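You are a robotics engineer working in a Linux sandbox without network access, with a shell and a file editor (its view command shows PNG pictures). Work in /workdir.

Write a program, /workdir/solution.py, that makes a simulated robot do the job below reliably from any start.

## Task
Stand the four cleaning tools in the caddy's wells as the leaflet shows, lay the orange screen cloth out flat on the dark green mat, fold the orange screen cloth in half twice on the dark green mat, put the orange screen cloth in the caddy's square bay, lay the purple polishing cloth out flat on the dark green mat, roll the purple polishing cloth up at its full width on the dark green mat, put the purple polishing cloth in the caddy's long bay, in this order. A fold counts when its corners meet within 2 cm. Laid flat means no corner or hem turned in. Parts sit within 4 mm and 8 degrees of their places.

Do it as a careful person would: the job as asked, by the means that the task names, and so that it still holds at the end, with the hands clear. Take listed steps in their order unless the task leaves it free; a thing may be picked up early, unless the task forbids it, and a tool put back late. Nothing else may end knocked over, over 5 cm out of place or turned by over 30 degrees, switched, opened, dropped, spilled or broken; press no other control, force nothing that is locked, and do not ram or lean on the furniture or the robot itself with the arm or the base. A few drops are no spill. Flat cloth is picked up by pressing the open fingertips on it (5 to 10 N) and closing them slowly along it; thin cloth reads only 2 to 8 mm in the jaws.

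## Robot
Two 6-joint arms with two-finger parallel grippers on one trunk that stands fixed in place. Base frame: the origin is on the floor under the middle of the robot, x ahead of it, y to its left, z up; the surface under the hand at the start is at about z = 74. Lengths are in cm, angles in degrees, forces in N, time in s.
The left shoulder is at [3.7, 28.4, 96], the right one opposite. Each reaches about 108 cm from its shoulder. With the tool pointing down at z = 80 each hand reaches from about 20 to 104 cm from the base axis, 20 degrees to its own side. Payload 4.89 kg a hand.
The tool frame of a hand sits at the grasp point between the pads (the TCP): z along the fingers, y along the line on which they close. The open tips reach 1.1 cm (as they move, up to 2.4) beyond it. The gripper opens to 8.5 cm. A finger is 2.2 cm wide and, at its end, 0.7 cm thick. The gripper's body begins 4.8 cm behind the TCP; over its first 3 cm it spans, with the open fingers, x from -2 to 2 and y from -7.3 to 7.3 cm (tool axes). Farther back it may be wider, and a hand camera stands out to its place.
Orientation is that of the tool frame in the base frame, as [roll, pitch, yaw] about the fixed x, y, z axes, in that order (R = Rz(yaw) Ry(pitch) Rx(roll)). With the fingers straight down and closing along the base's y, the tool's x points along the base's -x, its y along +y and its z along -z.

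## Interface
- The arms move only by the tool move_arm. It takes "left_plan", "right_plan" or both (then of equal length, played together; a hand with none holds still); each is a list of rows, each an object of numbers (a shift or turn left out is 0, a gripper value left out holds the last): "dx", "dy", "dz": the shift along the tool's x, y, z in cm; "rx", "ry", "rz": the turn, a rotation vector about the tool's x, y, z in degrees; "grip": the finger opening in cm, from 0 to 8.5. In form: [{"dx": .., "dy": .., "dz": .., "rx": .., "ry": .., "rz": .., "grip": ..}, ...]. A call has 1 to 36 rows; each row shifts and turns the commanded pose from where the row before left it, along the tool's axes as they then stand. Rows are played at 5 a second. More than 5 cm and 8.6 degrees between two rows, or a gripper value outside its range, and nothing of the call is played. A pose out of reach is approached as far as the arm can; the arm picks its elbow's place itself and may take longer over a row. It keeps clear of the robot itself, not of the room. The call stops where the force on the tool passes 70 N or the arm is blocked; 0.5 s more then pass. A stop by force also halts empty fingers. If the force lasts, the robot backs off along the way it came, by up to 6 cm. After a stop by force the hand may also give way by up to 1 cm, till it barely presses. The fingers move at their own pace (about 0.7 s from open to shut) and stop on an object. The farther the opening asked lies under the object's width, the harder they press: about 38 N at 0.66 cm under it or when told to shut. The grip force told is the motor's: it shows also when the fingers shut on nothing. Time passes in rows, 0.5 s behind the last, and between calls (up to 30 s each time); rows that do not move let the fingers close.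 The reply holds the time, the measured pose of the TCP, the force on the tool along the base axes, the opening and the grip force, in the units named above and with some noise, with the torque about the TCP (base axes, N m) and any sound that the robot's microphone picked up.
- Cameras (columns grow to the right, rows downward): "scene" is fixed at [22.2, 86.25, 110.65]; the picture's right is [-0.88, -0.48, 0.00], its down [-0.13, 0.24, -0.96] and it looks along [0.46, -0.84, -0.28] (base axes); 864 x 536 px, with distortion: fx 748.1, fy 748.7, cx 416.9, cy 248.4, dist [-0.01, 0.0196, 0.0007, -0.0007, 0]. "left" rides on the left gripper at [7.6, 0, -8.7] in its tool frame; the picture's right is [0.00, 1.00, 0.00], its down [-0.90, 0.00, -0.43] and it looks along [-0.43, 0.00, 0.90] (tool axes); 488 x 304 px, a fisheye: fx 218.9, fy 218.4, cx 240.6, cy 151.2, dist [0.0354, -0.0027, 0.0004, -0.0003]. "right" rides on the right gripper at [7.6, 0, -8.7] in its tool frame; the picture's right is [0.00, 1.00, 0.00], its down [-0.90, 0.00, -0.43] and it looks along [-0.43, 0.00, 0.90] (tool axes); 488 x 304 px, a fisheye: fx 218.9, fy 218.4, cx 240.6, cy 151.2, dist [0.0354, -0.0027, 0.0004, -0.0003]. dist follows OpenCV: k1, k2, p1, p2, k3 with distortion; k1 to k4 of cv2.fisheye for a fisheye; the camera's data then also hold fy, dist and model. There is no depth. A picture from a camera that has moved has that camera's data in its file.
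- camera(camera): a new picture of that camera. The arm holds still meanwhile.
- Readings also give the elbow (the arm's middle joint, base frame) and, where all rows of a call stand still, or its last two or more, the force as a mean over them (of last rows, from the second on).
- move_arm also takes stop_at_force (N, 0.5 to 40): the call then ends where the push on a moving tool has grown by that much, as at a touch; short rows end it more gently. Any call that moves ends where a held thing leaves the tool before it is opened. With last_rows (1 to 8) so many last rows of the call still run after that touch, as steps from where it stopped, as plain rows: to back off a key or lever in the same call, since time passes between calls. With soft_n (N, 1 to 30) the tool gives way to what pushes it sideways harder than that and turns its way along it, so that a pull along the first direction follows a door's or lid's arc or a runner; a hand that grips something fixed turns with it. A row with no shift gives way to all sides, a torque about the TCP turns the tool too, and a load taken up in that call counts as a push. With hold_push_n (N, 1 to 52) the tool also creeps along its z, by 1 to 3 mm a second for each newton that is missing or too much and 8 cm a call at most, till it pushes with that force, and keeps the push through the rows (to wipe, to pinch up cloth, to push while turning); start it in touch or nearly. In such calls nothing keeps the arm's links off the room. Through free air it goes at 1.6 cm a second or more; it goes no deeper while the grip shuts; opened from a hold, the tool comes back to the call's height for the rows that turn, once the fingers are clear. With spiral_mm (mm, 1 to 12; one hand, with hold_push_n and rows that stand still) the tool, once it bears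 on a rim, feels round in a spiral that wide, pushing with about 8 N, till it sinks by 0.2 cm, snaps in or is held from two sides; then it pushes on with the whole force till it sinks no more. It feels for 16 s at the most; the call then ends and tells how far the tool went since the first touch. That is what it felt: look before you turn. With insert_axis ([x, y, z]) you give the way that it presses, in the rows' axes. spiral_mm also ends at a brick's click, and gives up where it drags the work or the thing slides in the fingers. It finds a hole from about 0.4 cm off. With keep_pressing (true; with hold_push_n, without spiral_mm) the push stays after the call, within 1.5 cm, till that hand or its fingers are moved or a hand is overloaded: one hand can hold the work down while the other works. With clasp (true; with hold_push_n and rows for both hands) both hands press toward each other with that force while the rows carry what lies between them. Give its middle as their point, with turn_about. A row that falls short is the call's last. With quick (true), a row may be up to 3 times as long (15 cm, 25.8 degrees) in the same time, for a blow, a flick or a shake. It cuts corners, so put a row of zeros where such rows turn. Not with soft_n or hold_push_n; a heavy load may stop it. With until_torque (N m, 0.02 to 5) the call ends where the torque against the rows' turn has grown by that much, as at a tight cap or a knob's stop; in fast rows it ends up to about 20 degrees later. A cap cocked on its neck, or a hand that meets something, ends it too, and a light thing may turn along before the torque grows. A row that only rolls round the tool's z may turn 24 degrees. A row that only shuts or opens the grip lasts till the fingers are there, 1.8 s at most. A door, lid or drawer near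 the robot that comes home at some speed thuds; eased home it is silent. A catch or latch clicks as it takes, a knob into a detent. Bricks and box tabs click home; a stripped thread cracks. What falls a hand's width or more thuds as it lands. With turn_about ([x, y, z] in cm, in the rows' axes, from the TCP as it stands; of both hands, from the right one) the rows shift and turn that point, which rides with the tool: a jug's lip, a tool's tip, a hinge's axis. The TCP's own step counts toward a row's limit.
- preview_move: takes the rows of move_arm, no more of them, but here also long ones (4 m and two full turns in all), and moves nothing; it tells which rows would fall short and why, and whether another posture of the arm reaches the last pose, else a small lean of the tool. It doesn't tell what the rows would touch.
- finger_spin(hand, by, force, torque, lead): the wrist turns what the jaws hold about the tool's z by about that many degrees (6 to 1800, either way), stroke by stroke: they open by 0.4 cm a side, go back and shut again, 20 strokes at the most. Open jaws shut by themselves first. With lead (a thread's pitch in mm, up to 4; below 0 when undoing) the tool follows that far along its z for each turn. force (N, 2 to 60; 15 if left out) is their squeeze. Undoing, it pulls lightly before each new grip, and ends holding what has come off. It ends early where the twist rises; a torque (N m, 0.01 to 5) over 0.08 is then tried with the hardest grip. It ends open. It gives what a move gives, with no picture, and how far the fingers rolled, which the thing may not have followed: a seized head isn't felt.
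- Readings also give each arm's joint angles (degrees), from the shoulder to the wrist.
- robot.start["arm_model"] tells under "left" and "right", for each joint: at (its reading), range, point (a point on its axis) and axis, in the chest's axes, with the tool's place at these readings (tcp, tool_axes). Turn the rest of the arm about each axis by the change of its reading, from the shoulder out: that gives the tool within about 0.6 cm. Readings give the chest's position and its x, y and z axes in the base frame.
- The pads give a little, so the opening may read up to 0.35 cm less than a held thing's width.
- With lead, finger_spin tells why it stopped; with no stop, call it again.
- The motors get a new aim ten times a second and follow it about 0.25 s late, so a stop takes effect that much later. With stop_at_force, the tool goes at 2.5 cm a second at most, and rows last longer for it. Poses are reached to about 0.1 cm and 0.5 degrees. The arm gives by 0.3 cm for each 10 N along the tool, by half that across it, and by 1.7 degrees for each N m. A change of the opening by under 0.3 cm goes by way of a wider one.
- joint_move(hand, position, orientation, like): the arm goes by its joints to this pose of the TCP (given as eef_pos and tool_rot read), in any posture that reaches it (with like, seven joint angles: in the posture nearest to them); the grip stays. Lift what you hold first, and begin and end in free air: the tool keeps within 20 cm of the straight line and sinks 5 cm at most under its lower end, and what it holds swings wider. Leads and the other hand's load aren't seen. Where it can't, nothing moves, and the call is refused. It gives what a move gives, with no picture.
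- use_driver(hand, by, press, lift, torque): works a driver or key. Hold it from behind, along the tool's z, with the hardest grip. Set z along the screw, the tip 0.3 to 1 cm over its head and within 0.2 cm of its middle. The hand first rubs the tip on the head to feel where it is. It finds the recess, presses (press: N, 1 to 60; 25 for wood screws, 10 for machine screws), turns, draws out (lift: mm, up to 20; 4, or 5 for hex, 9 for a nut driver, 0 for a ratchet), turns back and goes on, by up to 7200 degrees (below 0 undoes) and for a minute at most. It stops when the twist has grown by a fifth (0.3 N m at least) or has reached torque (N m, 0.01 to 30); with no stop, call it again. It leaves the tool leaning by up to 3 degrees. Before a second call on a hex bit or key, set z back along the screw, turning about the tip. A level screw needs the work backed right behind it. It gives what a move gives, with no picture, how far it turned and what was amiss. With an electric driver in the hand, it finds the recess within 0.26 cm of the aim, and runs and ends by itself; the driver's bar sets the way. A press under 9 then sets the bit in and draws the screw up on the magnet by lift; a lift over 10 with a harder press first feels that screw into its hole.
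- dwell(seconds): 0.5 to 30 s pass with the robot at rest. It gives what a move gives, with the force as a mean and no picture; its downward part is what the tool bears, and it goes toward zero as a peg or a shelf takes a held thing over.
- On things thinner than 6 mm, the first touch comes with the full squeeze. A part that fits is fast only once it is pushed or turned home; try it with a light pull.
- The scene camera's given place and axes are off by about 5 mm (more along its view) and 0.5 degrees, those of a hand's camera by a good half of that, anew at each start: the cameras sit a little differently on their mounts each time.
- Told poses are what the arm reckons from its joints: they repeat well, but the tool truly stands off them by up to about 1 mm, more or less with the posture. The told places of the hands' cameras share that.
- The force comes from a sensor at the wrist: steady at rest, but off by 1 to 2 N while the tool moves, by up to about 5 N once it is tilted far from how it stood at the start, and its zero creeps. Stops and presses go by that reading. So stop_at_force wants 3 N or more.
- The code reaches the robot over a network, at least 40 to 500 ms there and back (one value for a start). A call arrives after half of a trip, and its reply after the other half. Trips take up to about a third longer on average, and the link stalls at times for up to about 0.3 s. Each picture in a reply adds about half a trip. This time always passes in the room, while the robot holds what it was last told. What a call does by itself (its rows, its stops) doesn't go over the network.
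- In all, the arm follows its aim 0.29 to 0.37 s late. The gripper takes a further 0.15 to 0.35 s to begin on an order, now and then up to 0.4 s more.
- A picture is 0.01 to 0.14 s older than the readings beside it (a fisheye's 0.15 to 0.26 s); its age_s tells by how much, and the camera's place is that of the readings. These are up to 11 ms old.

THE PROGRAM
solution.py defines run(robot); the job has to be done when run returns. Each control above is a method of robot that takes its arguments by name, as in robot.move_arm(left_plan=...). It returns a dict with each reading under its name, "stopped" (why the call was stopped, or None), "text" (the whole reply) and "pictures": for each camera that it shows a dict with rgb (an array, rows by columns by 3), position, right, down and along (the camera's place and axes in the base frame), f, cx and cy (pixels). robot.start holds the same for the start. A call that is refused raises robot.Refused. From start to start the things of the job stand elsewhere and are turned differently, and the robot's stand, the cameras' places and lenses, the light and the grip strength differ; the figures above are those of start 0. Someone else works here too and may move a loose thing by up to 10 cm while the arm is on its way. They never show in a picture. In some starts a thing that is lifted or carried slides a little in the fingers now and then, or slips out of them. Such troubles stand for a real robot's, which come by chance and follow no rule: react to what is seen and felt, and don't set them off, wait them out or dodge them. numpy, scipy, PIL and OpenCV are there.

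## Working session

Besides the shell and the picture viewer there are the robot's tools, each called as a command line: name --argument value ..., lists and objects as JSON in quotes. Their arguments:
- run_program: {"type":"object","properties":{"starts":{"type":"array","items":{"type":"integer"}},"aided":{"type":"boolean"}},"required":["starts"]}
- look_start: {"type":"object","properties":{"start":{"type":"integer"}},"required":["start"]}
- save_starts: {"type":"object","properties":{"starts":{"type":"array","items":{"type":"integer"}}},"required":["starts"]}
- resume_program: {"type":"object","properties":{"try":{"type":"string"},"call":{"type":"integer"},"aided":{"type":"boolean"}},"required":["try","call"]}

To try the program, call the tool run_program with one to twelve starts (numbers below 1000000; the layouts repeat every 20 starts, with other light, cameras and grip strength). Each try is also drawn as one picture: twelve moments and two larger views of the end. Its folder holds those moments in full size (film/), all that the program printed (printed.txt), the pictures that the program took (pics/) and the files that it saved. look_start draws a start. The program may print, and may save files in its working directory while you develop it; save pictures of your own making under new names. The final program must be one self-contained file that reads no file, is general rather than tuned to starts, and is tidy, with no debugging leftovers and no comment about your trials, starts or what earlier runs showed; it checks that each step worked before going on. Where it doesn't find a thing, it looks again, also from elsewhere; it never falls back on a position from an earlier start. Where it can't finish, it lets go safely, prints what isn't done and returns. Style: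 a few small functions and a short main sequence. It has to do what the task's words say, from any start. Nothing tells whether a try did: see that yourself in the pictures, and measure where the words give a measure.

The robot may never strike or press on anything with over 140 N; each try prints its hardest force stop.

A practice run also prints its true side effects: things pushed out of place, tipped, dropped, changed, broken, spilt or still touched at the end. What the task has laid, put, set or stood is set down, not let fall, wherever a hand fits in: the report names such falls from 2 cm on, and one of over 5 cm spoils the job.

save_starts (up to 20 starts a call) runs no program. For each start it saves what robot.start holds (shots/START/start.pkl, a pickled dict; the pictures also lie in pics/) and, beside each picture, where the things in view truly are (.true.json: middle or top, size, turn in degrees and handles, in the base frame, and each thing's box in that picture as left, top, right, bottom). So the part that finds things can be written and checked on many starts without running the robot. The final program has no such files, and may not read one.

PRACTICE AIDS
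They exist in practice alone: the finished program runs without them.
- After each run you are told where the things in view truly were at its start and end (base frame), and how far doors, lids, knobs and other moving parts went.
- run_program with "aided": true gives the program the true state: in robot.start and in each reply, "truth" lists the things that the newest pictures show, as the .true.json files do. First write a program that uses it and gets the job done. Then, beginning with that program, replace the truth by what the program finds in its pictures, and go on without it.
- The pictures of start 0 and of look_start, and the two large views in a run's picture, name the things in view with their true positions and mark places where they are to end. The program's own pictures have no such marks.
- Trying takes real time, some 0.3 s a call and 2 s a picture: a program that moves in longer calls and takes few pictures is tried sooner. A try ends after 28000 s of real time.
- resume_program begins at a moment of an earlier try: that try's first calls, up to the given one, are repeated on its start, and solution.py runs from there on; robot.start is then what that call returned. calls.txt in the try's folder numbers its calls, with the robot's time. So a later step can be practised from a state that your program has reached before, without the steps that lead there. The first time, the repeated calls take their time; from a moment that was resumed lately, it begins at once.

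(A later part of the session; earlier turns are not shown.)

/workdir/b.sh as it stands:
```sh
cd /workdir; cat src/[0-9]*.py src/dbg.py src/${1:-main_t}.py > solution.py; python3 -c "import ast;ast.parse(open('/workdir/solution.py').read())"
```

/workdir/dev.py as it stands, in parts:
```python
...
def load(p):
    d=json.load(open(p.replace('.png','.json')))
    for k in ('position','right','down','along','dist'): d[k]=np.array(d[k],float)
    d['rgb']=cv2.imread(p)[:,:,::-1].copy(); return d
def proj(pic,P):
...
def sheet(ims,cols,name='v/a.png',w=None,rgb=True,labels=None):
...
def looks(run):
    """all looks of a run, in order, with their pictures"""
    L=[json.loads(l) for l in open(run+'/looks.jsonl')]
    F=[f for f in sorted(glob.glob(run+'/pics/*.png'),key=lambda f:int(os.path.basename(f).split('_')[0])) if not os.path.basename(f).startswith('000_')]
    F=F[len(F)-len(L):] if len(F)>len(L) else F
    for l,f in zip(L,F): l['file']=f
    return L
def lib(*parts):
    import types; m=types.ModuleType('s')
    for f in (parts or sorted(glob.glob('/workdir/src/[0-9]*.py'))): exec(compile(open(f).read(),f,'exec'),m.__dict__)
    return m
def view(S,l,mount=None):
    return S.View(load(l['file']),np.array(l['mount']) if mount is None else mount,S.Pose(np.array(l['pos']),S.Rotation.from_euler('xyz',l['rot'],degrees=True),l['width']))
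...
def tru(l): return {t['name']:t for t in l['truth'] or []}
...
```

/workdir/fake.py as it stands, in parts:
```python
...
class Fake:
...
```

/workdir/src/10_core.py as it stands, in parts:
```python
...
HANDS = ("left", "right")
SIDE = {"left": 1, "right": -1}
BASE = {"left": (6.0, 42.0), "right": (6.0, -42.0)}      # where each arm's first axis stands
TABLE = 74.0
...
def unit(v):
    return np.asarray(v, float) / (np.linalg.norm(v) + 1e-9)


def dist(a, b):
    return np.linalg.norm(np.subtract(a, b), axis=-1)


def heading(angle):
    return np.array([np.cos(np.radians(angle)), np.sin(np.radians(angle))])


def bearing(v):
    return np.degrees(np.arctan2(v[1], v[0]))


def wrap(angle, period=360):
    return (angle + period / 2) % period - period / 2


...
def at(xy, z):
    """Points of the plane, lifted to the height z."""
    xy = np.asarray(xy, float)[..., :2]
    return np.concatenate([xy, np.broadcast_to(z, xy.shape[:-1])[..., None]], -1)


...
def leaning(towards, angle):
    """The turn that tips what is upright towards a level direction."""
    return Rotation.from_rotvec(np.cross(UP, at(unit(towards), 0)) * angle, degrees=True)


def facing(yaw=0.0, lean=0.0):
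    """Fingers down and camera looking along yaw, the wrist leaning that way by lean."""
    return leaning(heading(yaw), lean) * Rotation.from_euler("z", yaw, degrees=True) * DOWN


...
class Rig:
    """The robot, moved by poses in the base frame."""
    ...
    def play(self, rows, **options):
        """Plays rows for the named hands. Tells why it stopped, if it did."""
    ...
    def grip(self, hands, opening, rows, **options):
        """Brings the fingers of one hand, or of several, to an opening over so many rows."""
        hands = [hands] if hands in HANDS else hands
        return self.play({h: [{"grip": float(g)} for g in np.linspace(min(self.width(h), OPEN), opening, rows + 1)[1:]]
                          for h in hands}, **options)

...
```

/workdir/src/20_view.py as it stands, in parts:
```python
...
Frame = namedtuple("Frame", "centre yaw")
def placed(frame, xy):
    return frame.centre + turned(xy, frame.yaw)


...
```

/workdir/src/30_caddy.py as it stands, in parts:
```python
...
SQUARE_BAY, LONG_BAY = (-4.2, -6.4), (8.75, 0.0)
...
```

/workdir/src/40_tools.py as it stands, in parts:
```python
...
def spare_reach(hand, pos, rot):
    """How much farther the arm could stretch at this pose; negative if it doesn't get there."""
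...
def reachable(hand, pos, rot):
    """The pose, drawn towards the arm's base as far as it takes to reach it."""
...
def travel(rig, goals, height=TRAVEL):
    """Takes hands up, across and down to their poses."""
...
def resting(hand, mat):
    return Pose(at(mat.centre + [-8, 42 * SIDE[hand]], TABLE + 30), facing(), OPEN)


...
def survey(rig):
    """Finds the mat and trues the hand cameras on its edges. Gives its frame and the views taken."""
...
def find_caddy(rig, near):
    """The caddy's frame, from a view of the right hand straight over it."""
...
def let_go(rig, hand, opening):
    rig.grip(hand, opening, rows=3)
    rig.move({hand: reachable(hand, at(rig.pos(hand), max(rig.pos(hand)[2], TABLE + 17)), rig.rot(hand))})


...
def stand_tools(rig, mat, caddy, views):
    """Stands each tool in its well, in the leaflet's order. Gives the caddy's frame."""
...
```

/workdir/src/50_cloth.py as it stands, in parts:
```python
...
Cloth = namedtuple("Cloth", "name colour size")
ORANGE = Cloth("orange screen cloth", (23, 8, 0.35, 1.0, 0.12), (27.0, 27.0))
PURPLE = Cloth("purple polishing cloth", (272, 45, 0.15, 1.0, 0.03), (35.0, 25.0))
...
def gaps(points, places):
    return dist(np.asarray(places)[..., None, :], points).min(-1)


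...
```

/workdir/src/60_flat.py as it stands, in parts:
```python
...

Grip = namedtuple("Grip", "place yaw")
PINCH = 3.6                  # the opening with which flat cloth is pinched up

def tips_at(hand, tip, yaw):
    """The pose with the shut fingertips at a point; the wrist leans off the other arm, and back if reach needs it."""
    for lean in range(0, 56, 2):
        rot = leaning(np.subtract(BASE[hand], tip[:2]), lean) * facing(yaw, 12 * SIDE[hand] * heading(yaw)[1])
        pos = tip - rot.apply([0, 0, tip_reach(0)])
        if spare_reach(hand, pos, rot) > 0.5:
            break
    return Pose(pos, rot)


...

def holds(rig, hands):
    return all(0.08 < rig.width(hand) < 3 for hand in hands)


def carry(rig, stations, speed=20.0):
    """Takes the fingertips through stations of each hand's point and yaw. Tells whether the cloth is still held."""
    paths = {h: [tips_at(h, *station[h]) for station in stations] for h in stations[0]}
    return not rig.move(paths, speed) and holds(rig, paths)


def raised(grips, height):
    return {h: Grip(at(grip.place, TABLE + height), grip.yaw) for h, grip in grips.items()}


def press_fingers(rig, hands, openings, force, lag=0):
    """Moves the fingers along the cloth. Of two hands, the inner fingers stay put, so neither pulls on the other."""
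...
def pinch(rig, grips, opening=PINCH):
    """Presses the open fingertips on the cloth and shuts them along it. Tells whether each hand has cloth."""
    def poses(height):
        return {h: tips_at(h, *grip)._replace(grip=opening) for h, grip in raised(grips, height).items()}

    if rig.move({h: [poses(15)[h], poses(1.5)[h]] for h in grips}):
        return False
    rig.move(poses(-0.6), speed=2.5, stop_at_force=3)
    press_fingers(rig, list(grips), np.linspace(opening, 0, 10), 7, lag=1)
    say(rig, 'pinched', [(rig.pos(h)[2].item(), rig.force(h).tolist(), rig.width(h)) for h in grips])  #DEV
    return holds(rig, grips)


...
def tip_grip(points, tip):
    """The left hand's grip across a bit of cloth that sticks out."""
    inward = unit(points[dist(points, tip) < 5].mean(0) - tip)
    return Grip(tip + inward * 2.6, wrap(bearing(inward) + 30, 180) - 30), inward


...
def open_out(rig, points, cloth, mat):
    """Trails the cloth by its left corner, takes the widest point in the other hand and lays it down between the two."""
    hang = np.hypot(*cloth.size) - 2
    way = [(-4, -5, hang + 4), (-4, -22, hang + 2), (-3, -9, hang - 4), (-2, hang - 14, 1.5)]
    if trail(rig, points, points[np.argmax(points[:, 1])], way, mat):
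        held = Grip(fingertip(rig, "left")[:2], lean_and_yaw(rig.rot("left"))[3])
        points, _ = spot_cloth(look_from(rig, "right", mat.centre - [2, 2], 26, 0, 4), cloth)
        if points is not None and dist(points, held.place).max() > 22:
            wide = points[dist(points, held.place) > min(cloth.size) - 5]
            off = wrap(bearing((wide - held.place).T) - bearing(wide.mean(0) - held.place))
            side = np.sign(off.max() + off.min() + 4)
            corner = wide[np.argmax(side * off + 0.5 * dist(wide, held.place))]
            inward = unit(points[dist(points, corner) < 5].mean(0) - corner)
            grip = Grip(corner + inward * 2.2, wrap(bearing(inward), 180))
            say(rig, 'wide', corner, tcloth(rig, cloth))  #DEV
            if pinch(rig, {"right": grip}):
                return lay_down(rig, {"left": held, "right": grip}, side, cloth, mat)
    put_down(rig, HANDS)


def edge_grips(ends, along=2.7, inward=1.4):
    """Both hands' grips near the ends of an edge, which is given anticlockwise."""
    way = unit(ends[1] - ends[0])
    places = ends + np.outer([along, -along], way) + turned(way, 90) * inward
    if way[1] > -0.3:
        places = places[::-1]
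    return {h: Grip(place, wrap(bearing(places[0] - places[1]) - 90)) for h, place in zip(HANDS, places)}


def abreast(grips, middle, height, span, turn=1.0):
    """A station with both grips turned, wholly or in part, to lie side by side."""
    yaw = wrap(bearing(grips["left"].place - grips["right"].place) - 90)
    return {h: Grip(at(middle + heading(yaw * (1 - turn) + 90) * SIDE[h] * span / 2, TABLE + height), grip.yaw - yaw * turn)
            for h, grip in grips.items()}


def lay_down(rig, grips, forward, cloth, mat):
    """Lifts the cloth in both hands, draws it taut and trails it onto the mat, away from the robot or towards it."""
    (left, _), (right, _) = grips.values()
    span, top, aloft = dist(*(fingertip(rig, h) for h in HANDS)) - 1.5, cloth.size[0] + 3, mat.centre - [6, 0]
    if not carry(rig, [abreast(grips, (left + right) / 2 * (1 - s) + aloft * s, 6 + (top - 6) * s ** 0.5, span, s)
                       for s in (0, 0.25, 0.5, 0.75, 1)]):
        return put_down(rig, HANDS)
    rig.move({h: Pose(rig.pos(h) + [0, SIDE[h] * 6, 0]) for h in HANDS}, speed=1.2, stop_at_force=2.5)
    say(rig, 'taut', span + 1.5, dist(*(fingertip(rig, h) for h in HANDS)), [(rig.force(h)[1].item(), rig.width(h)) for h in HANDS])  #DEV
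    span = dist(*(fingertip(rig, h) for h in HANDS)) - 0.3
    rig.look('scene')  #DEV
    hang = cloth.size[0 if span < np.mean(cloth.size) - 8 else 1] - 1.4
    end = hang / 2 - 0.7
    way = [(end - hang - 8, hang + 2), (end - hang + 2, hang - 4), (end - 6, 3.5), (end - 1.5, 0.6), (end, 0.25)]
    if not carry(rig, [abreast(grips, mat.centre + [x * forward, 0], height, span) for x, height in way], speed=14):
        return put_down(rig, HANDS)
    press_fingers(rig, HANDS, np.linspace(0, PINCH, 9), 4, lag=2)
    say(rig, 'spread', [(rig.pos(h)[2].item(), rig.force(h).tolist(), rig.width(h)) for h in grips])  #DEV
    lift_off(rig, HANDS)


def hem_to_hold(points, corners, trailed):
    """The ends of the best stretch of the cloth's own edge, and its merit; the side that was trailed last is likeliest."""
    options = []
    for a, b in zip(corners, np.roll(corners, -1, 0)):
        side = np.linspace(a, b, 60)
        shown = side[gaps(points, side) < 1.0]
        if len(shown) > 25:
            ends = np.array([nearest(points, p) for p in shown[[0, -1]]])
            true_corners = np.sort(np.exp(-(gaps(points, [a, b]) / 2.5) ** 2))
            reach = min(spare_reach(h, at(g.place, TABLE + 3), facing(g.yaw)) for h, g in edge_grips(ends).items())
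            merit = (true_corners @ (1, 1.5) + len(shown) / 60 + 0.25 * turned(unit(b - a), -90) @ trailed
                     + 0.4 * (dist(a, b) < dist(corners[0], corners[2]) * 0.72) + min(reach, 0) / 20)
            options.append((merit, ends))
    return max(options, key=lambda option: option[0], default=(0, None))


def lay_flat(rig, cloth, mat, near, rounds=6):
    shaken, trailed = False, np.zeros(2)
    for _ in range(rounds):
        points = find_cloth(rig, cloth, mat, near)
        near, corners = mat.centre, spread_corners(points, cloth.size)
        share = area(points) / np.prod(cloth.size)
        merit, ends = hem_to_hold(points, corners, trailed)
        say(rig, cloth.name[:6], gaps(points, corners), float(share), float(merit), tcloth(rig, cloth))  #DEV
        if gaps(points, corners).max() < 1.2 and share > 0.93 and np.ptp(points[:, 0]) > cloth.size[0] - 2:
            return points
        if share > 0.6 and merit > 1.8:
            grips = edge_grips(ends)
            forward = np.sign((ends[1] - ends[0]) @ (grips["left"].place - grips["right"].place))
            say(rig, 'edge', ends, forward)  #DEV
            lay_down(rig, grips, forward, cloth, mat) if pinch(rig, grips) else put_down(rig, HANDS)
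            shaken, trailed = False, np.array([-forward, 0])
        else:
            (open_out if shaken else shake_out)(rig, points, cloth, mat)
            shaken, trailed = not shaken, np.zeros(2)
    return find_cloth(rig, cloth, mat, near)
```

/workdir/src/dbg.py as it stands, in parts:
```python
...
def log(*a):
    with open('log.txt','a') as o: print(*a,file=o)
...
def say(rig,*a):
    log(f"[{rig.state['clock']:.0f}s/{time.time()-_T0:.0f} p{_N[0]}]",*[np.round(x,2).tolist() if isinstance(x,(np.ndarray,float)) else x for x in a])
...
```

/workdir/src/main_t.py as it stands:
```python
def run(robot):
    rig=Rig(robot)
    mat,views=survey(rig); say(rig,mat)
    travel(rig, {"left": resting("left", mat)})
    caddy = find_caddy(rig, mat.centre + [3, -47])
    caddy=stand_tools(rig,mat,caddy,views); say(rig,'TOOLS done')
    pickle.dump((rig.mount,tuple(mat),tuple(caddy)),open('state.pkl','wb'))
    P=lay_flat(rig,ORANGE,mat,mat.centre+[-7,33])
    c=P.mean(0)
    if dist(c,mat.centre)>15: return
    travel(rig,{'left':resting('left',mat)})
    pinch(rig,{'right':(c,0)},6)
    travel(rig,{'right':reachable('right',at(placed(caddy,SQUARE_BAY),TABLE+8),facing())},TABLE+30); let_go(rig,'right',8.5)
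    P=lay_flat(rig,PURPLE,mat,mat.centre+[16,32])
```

View /workdir/v/b.png

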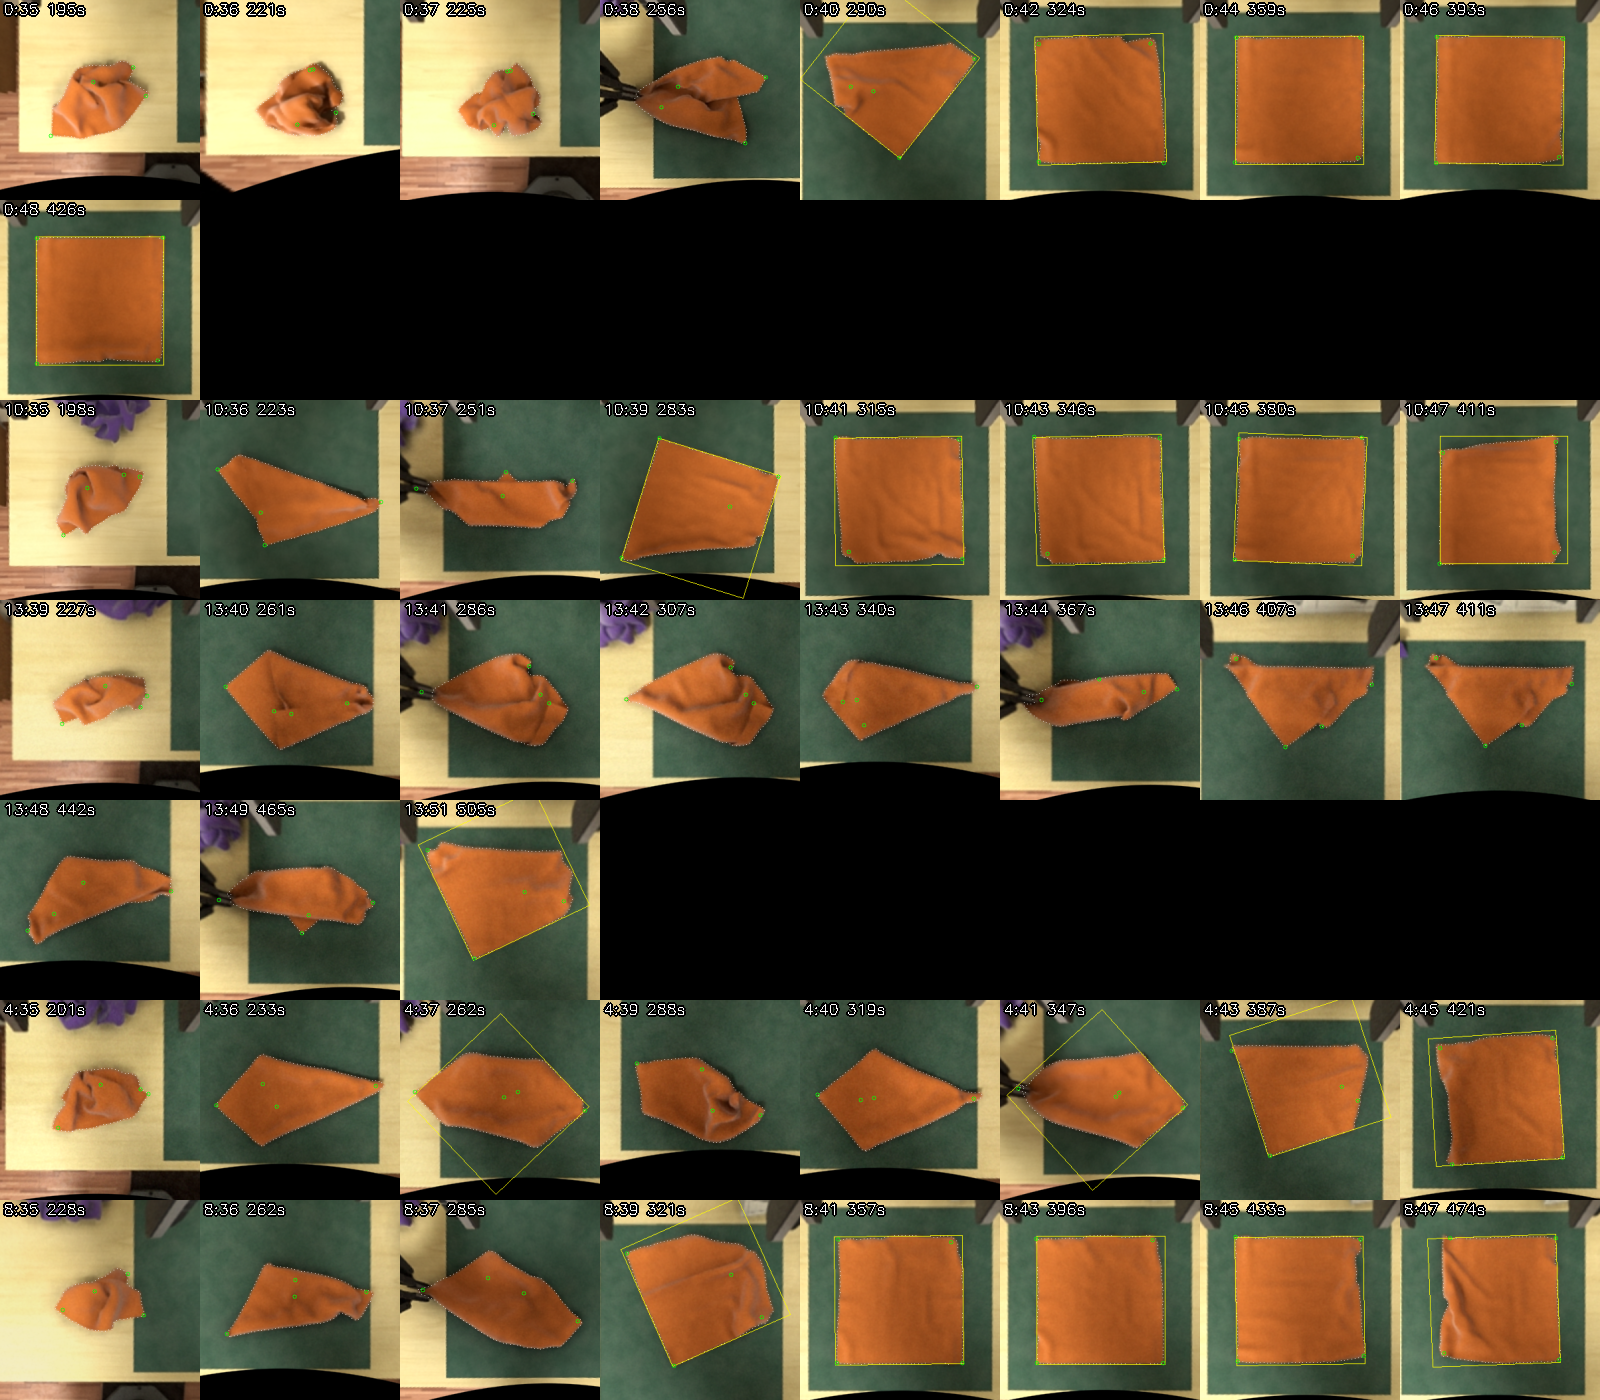

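View /workdir/v/a.png

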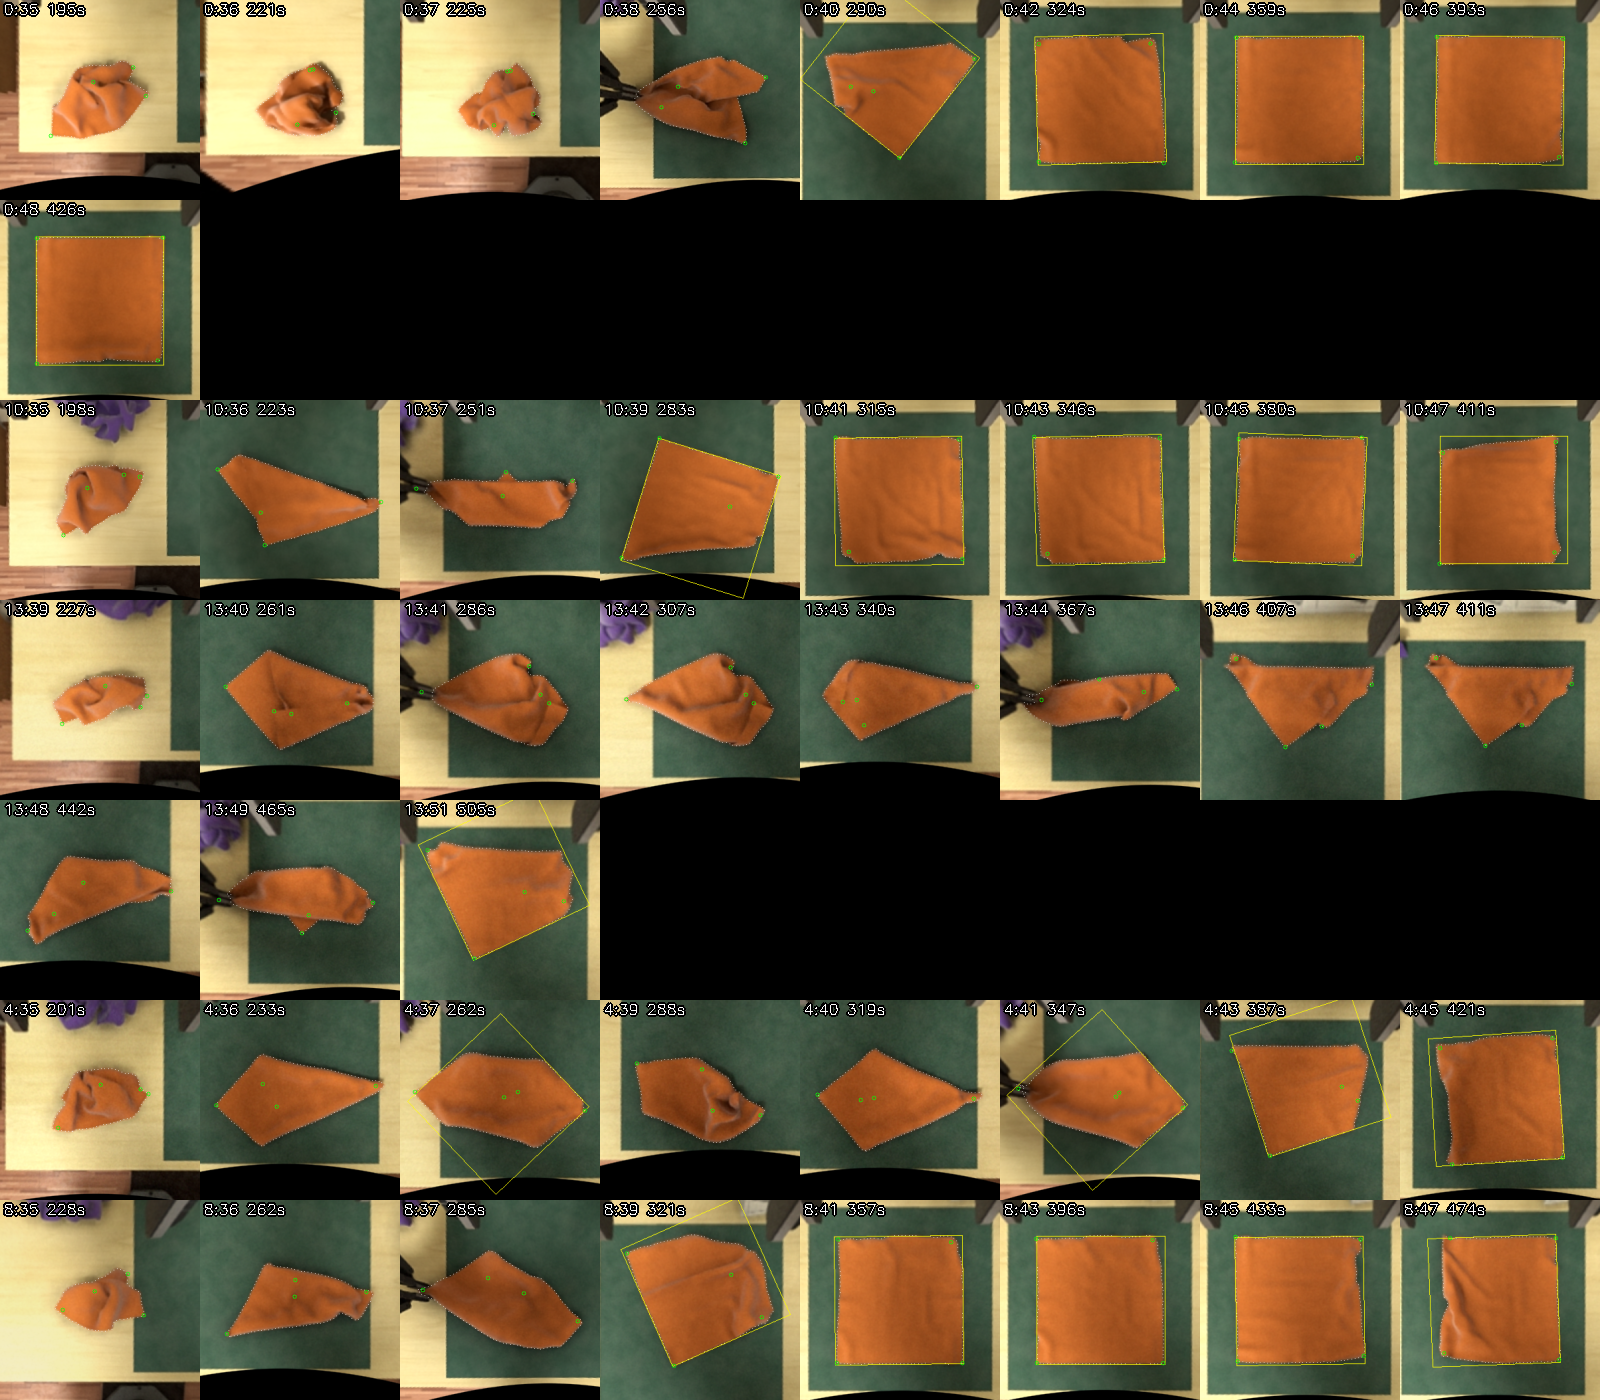

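```bash
cd /workdir && cat > hang.py <<'E'
from dev import *
import sys
S=lib()
ims=[];lab=[]
for a in sys.argv[2:]:
    s,ns=a.split(':'); run=f'runs/{sys.argv[1]}_start{s}'; L=looks(run)
    for n in ns.split(','):
        l=L[int(n)]; p=load(l['file']); t=tru(l).get(l['cloth'])
        im=np.clip(p['rgb']*1.3,0,255).astype(np.uint8)
        u,v=proj(p,t['centre']).astype(int); u=min(max(u,115),749); v=min(max(v,140),396)
        ims.append(im[v-140:v+140,u-115:u+115]); lab.append(f"{s}:{n}")
sheet(ims,6,labels=lab)
E
python3 hang.py 010 0:43,45 10:44,46 8:44,46; for s in 0 10; do sed -n '/TOOLS done/,$p' runs/010_start$s/log.txt | tail -n 15 | cut -c1-150; done; grep -B2 "held thing" runs/010_start0/log.txt | cut -c1-150;  sed -n '/TOOLS done/,$p' runs/010_start4/log.txt | sed -n 5,9p | cut -c1-150; sed -n '/TOOLS done/,$p' runs/010_start13/log.txt | sed -n 5,10p | cut -c1-150
```

```text
[324s/454 p43] orange [2.31, 0.84, 0.95, 0.43] 0.94 3.6 T [24.9 23.5 25.4 26.4] top 2.0 open 0.97
[324s/454 p43] edge [[77.16, 15.34], [51.68, 14.79]] 1.0
[335s/471 p43] pinched [(76.73, [-2.87, -0.8, 6.87], 0.24), (76.67, [1.9, 0.55, 6.82], 0.21)]
[343s/491 p43] taut 16.61 19.16 [(-1.2, 0.24), (0.9, 0.21)]
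[353s/521 p44] spread [(76.48, [-0.1, -2.6, 3.3], 3.64), (76.41, [0.4, 3.0, 3.3], 3.64)]
[359s/527 p45] orange [0.45, 0.6, 0.5, 1.35] 0.96 3.8 T [26.2 25.3 26.  26.3] top 1.8 open 0.99
[359s/527 p45] edge [[52.61, 14.88], [52.95, -10.57]] -1.0
[370s/545 p45] pinched [(76.57, [0.2, 2.86, 6.98], 0.24), (76.56, [-0.09, -1.77, 6.39], 0.28)]
[375s/556 p45] taut 16.57 17.88 [(-2.1, 0.24), (2.2, 0.28)]
[387s/582 p46] spread [(76.48, [0.4, -2.7, 4.3], 3.6), (76.4, [-1.4, 3.0, 5.0], 3.64)]
[393s/589 p47] orange [0.64, 0.64, 0.52, 1.48] 0.96 3.99 T [26.5 24.9 26.  26.5] top 1.5 open 0.99
[393s/589 p47] edge [[77.16, -12.28], [77.56, 13.83]] 1.0
[403s/602 p47] pinched [(76.58, [-0.01, 2.77, 6.93], 0.24), (76.51, [0.67, -2.74, 6.73], 0.24)]
[409s/615 p47] taut 17.36 19.21 [(-2.3, 0.24), (2.7, 0.24)]
[419s/639 p48] spread [(76.49, [0.4, -2.7, 3.8], 3.64), (76.42, [-1.1, 1.4, 4.5], 3.64)]
[315s/434 p42] orange [1.08, 0.53, 2.86, 1.35] 0.92 3.4 T [24.3 26.1 25.1 23.9] top 1.8 open 0.95
[315s/434 p42] edge [[83.32, -15.82], [83.51, 9.74]] 1.0
[324s/453 p42] pinched [(76.57, [0.72, 3.02, 7.53], 0.27), (76.63, [0.12, -3.05, 7.25], 0.45)]
[331s/467 p42] taut 16.68 19.11 [(-2.0, 0.27), (1.1, 0.24)]
[340s/491 p43] spread [(76.45, [0.1, -1.9, 3.1], 3.69), (76.48, [0.1, 3.2, 4.2], 3.69)]
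[346s/497 p44] orange [0.64, 2.27, 0.6, 1.11] 0.94 3.51 T [24.7 26.4 25.7 24.6] top 1.1 open 0.97
[346s/497 p44] edge [[57.84, -17.01], [83.36, -16.04]] 1.0
[357s/511 p44] pinched [(76.68, [2.21, 1.11, 6.3], 0.27), (76.73, [-2.36, -0.43, 6.22], 0.33)]
[364s/527 p44] taut 16.69 19.32 [(-1.8, 0.27), (2.0, 0.27)]
[374s/556 p45] spread [(76.44, [0.0, -2.8, 3.0], 3.69), (76.48, [0.3, 2.0, 2.7], 3.69)]
[380s/563 p46] orange [1.45, 0.43, 1.84, 0.78] 0.94 3.64 T [24.9 25.5 25.9 25. ] top 1.0 open 0.97
[380s/563 p46] edge [[58.03, 10.89], [57.49, -13.86]] -1.0
[389s/578 p46] pinched [(76.56, [-0.33, 3.52, 6.85], 0.27), (76.59, [-0.27, -3.11, 7.07], 0.24)]
[395s/589 p46] taut 15.98 17.78 [(-1.7, 0.27), (1.2, 0.24)]
[406s/614 p47] spread [(76.46, [0.2, -2.2, 3.8], 3.6), (76.52, [0.3, 1.5, 2.9], 3.6)]
[195s/170 p36] orange [5.44, 12.96, 18.2, 8.76] 0.31 0.79 T [14.4  9.   7.5 22. ] top 5.6 open 0.31
[209s/198 p36] pinched [(76.69, [-1.15, -0.23, 7.12], 0.1)]
   STOP 212.7 stopped in row 17 (left hand): the held thing left the tool; the commanded pose is now the measured one
[233s/242 p37] orange [11.21, 0.4, 13.02, 3.25] 0.49 2.45 T [23.8 10.8 12.7 21.3] top 2.5 open 0.5
[245s/264 p37] pinched [(76.69, [-0.11, 1.14, 6.65], 0.11)]
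[253s/285 p37] put_down [([67.7, 19.2, 75.2], 0.04), ([61.7, -45.0, 101.6], 8.51)]
[262s/295 p38] orange [9.1, 2.23, 12.03, 1.01] 0.64 2.21 T [14.6 21.7 18.7 17.3] top 2.9 open 0.64
[262s/295 p38] edge [[65.49, -13.81], [75.24, -4.79]] 1.0
[261s/268 p41] orange [16.11, 9.51, 4.57, 0.83] 0.5 2.63 T [11.9 15.1 11.4 15.5] top 3.5 open 0.5
[274s/290 p41] pinched [(76.65, [-0.68, 0.42, 6.91], 0.19)]
[286s/322 p42] wide [72.05, 7.54] T [ 9.  23.3 25.1  2.7] top 3.7 open 0.47
[297s/343 p42] pinched [(76.52, [0.79, 1.88, 6.67], 0.0)]
[297s/343 p42] put_down [([67.8, 29.1, 75.3], 0.19), ([74.3, 7.2, 74.1], 0.0)]
[307s/354 p43] orange [15.27, 0.2, 2.41, 13.37] 0.46 3.19 T [ 9.1 23.1 25.3  2.6] top 3.7 open 0.48
```

View /workdir/v/a.png

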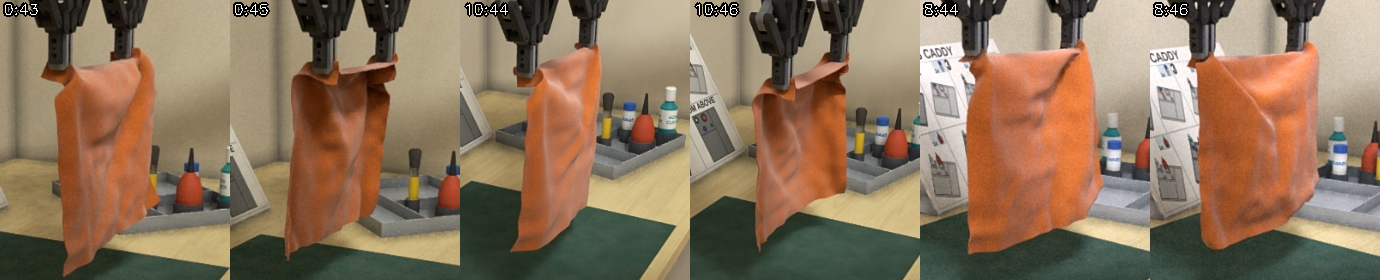

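```bash
cd /workdir && python3 - <<'E'
s=open('src/50_cloth.py').read()
s=s.replace('(27.0, 27.0))','(26.4, 26.4))')
open('src/50_cloth.py','w').write(s)
s=open('src/60_flat.py').read()
s=s.replace('''Grip = namedtuple("Grip", "place yaw")''','''Grip = namedtuple("Grip", "place yaw lean", defaults=[(0.0, 0.0)])
V = dict(across=False, opening=3.6, pitch=0, drop=0)  #DEV''')
s=s.replace('''def tips_at(hand, tip, yaw):''','''def tips_at(hand, tip, yaw, lean=(0.0, 0.0)):''')
s=s.replace('''    for lean in range(0, 56, 2):
        rot = leaning(np.subtract(BASE[hand], tip[:2]), lean) * facing(yaw, 12 * SIDE[hand] * heading(yaw)[1])
''','''    wanted = leaning(lean, np.linalg.norm(lean)) * facing(yaw, 12 * SIDE[hand] * heading(yaw)[1])
    for back in range(0, 56, 2):
        rot = leaning(np.subtract(BASE[hand], tip[:2]), back) * wanted
''')
s=s.replace("Grip(at(grip.place, TABLE + height), grip.yaw) for","grip._replace(place=at(grip.place, TABLE + height)) for")
s=s.replace('''def holds(rig, hands):
    return all(0.08 <''','''def holds(rig, hands, least=0.07):
    return all(least <''').replace("    return holds(rig, grips)\n","    return holds(rig, grips, 0.15)\n")
s=s.replace("tip + inward * 2.6","tip + inward * 3.3").replace("corner + inward * 2.2","corner + inward * 3")
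s=s.replace('''def edge_grips(ends, along=2.7, inward=1.4):''','''def edge_grips(ends):''')
s=s.replace('''    places = ends + np.outer''','''    along, inward = (V['opening'] / 2 + 1.1, 1.5)[::-1 if V['across'] else 1]
    places = ends + np.outer''')
s=s.replace('''    return {h: Grip(place, wrap(bearing(places[0] - places[1]) - 90)) for h, place in zip(HANDS, places)}
''','''    yaw = wrap(bearing(places[0] - places[1]) - 90)
    return {h: Grip(place, wrap(yaw + 90 + 25 * SIDE[h], 180) - 25 * SIDE[h] if V['across'] else yaw) for h, place in zip(HANDS, places)}
''')
s=s.replace("def abreast(grips, middle, height, span, turn=1.0):","def abreast(grips, middle, height, span, pitch, turn=1.0):")
s=s.replace("grip.yaw - yaw * turn)\n","grip.yaw - yaw * turn,\n                    heading(yaw * (1 - turn)) * pitch * min(height / 10, 1))\n")
s=s.replace("    if not carry(rig, [abreast(grips, (left","    pitch = -V['pitch'] * (forward > 0)\n    if not carry(rig, [abreast(grips, (left")
s=s.replace("span, s)\n","span, pitch, s)\n").replace("height, span) for x","height, span, pitch) for x")
s=s.replace('''[0 if span < np.mean(cloth.size) - 8 else 1] - 1.4
    end = hang / 2 - 0.7
''','''[0 if span < np.mean(cloth.size) - (3 if V['across'] else 7) else 1]
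    inset = V['opening'] + 1.1 if V['across'] else 1.5
    hang, end = hang - inset, hang / 2 - inset
''')
s=s.replace("(end - 1.5, 0.6), (end, 0.25)]","(end - 1.5, max(0.6, V['drop'])), (end, max(0.25, V['drop']))]")
s=s.replace('''    press_fingers(rig, HANDS, np.linspace(0, PINCH, 9), 4, lag=2)
''','''    if V['drop']:
        rig.grip(HANDS, 7, rows=1)
    elif V['across']:
        g = np.pad(np.linspace(0, V['opening'], 9), 3, 'edge')
        rig.play({h: [{"dy": float(d * rig.rot(h).inv().apply([forward, 0, 0])[1] / 2), "dz": 0.002, "grip": float(x)} for d, x in zip(np.roll(np.diff(g, prepend=0), 1), g)] for h in HANDS}, hold_push_n=4)
    else:
        press_fingers(rig, HANDS, np.linspace(0, V['opening'], 9), 4, lag=2)
''')
s=s.replace("+ min(reach, 0) / 20)","+ min(reach, 0) / 20 - 0.7 * (unit(b - a)[1] < -0.3))")
s=s.replace("if len(shown) > 25:","if len(shown) > 33:")
s=s.replace("if pinch(rig, grips) else","if pinch(rig, grips, V['opening']) else")
s=s.replace("if gaps(points, corners).max() < 1.2 and","if not TESTS and")
s=s.replace("        if share > 0.6 and merit > 1.8:\n","""        V.update(across=False, opening=3.6, pitch=0, drop=0)
        if share > 0.6 and merit > 1.8:
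            V.update(TESTS.pop(0) if merit > 3 and TESTS else {}); say(rig, 'VAR', dict(V))
""")
open('src/60_flat.py','w').write(s)
open('src/main_t.py','w').write('''TESTS=[]
ALL=[dict(pitch=50),dict(pitch=50,opening=2.6),dict(pitch=50,drop=1.5),dict(across=True,opening=3),dict(across=True,opening=3,drop=2),dict(pitch=50,opening=2.6,drop=1)]
def main(robot):
    rig=Rig(robot)
    mat,views=survey(rig); say(rig,mat)
    travel(rig, {"left": resting("left", mat)})
    caddy = find_caddy(rig, mat.centre + [3, -47])
    caddy=stand_tools(rig,mat,caddy,views); say(rig,'TOOLS done')
    pickle.dump((rig.mount,tuple(mat),tuple(caddy)),open('state.pkl','wb'))
    k=int(abs(caddy.yaw)*10)%6
    TESTS[:]=ALL[k:]+ALL[:k]
    P=lay_flat(rig,ORANGE,mat,mat.centre+[-7,33],10)
    c=P.mean(0)
    if dist(c,mat.centre)>15: return
    travel(rig,{'left':resting('left',mat)})
    pinch(rig,{'right':Grip(c,0)},6)
    travel(rig,{'right':reachable('right',at(placed(caddy,SQUARE_BAY),TABLE+8),facing())},TABLE+30); let_go(rig,'right',8.5)
    TESTS[:]=ALL[k:]+ALL[:k]
    P=lay_flat(rig,PURPLE,mat,mat.centre+[16,32],11)
''')
s=open('src/dbg.py').read()
s+='''def run(robot):
    try: main(robot)
    except Exception:
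        import traceback; log('CRASH',traceback.format_exc())
'''
open('src/dbg.py','w').write(s)
E
sh b.sh; cat > t1.py <<'E'
from dev import *
from fake import Fake
S=lib(*sorted(glob.glob('src/[0-9]*.py')),'src/dbg.py','src/main_t.py'); S.log=lambda *a:0
L=looks('runs/010_start8'); mat=S.Frame(np.array([59.8,7]),0)
rig=S.Rig(Fake()); it=iter([35,36,37,39]+[43]*20); S.TESTS[:]=S.ALL
S.Rig.look=lambda self,h: None if h=='scene' else view(S,L[next(it)])
S.lay_flat(rig,S.ORANGE,mat,mat.centre+[-7,30],10); print(S.TESTS,min(S.spare_reach(h,p,r) for h,p,r,g in rig.robot.trace))
E
python3 t1.py
```

```text
Traceback (most recent call last):
  File "/workdir/t1.py", line 7, in <module>
    S.lay_flat(rig,S.ORANGE,mat,mat.centre+[-7,30],10); print(S.TESTS,min(S.spare_reach(h,p,r) for h,p,r,g in rig.robot.trace))
    ~~~~~~~~~~^^^^^^^^^^^^^^^^^^^^^^^^^^^^^^^^^^^^^^^^
  File "src/60_flat.py", line 202, in lay_flat
    (open_out if shaken else shake_out)(rig, points, cloth, mat)
    ~~~~~~~~~~~~~~~~~~~~~~~~~~~~~~~~~~~^^^^^^^^^^^^^^^^^^^^^^^^^
  File "src/60_flat.py", line 115, in open_out
    return lay_down(rig, {"left": held, "right": grip}, side, cloth, mat)
  File "src/60_flat.py", line 140, in lay_down
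    (left, _), (right, _) = grips.values()
    ^^^^^^^^^
ValueError: too many values to unpack (expected 2)
```

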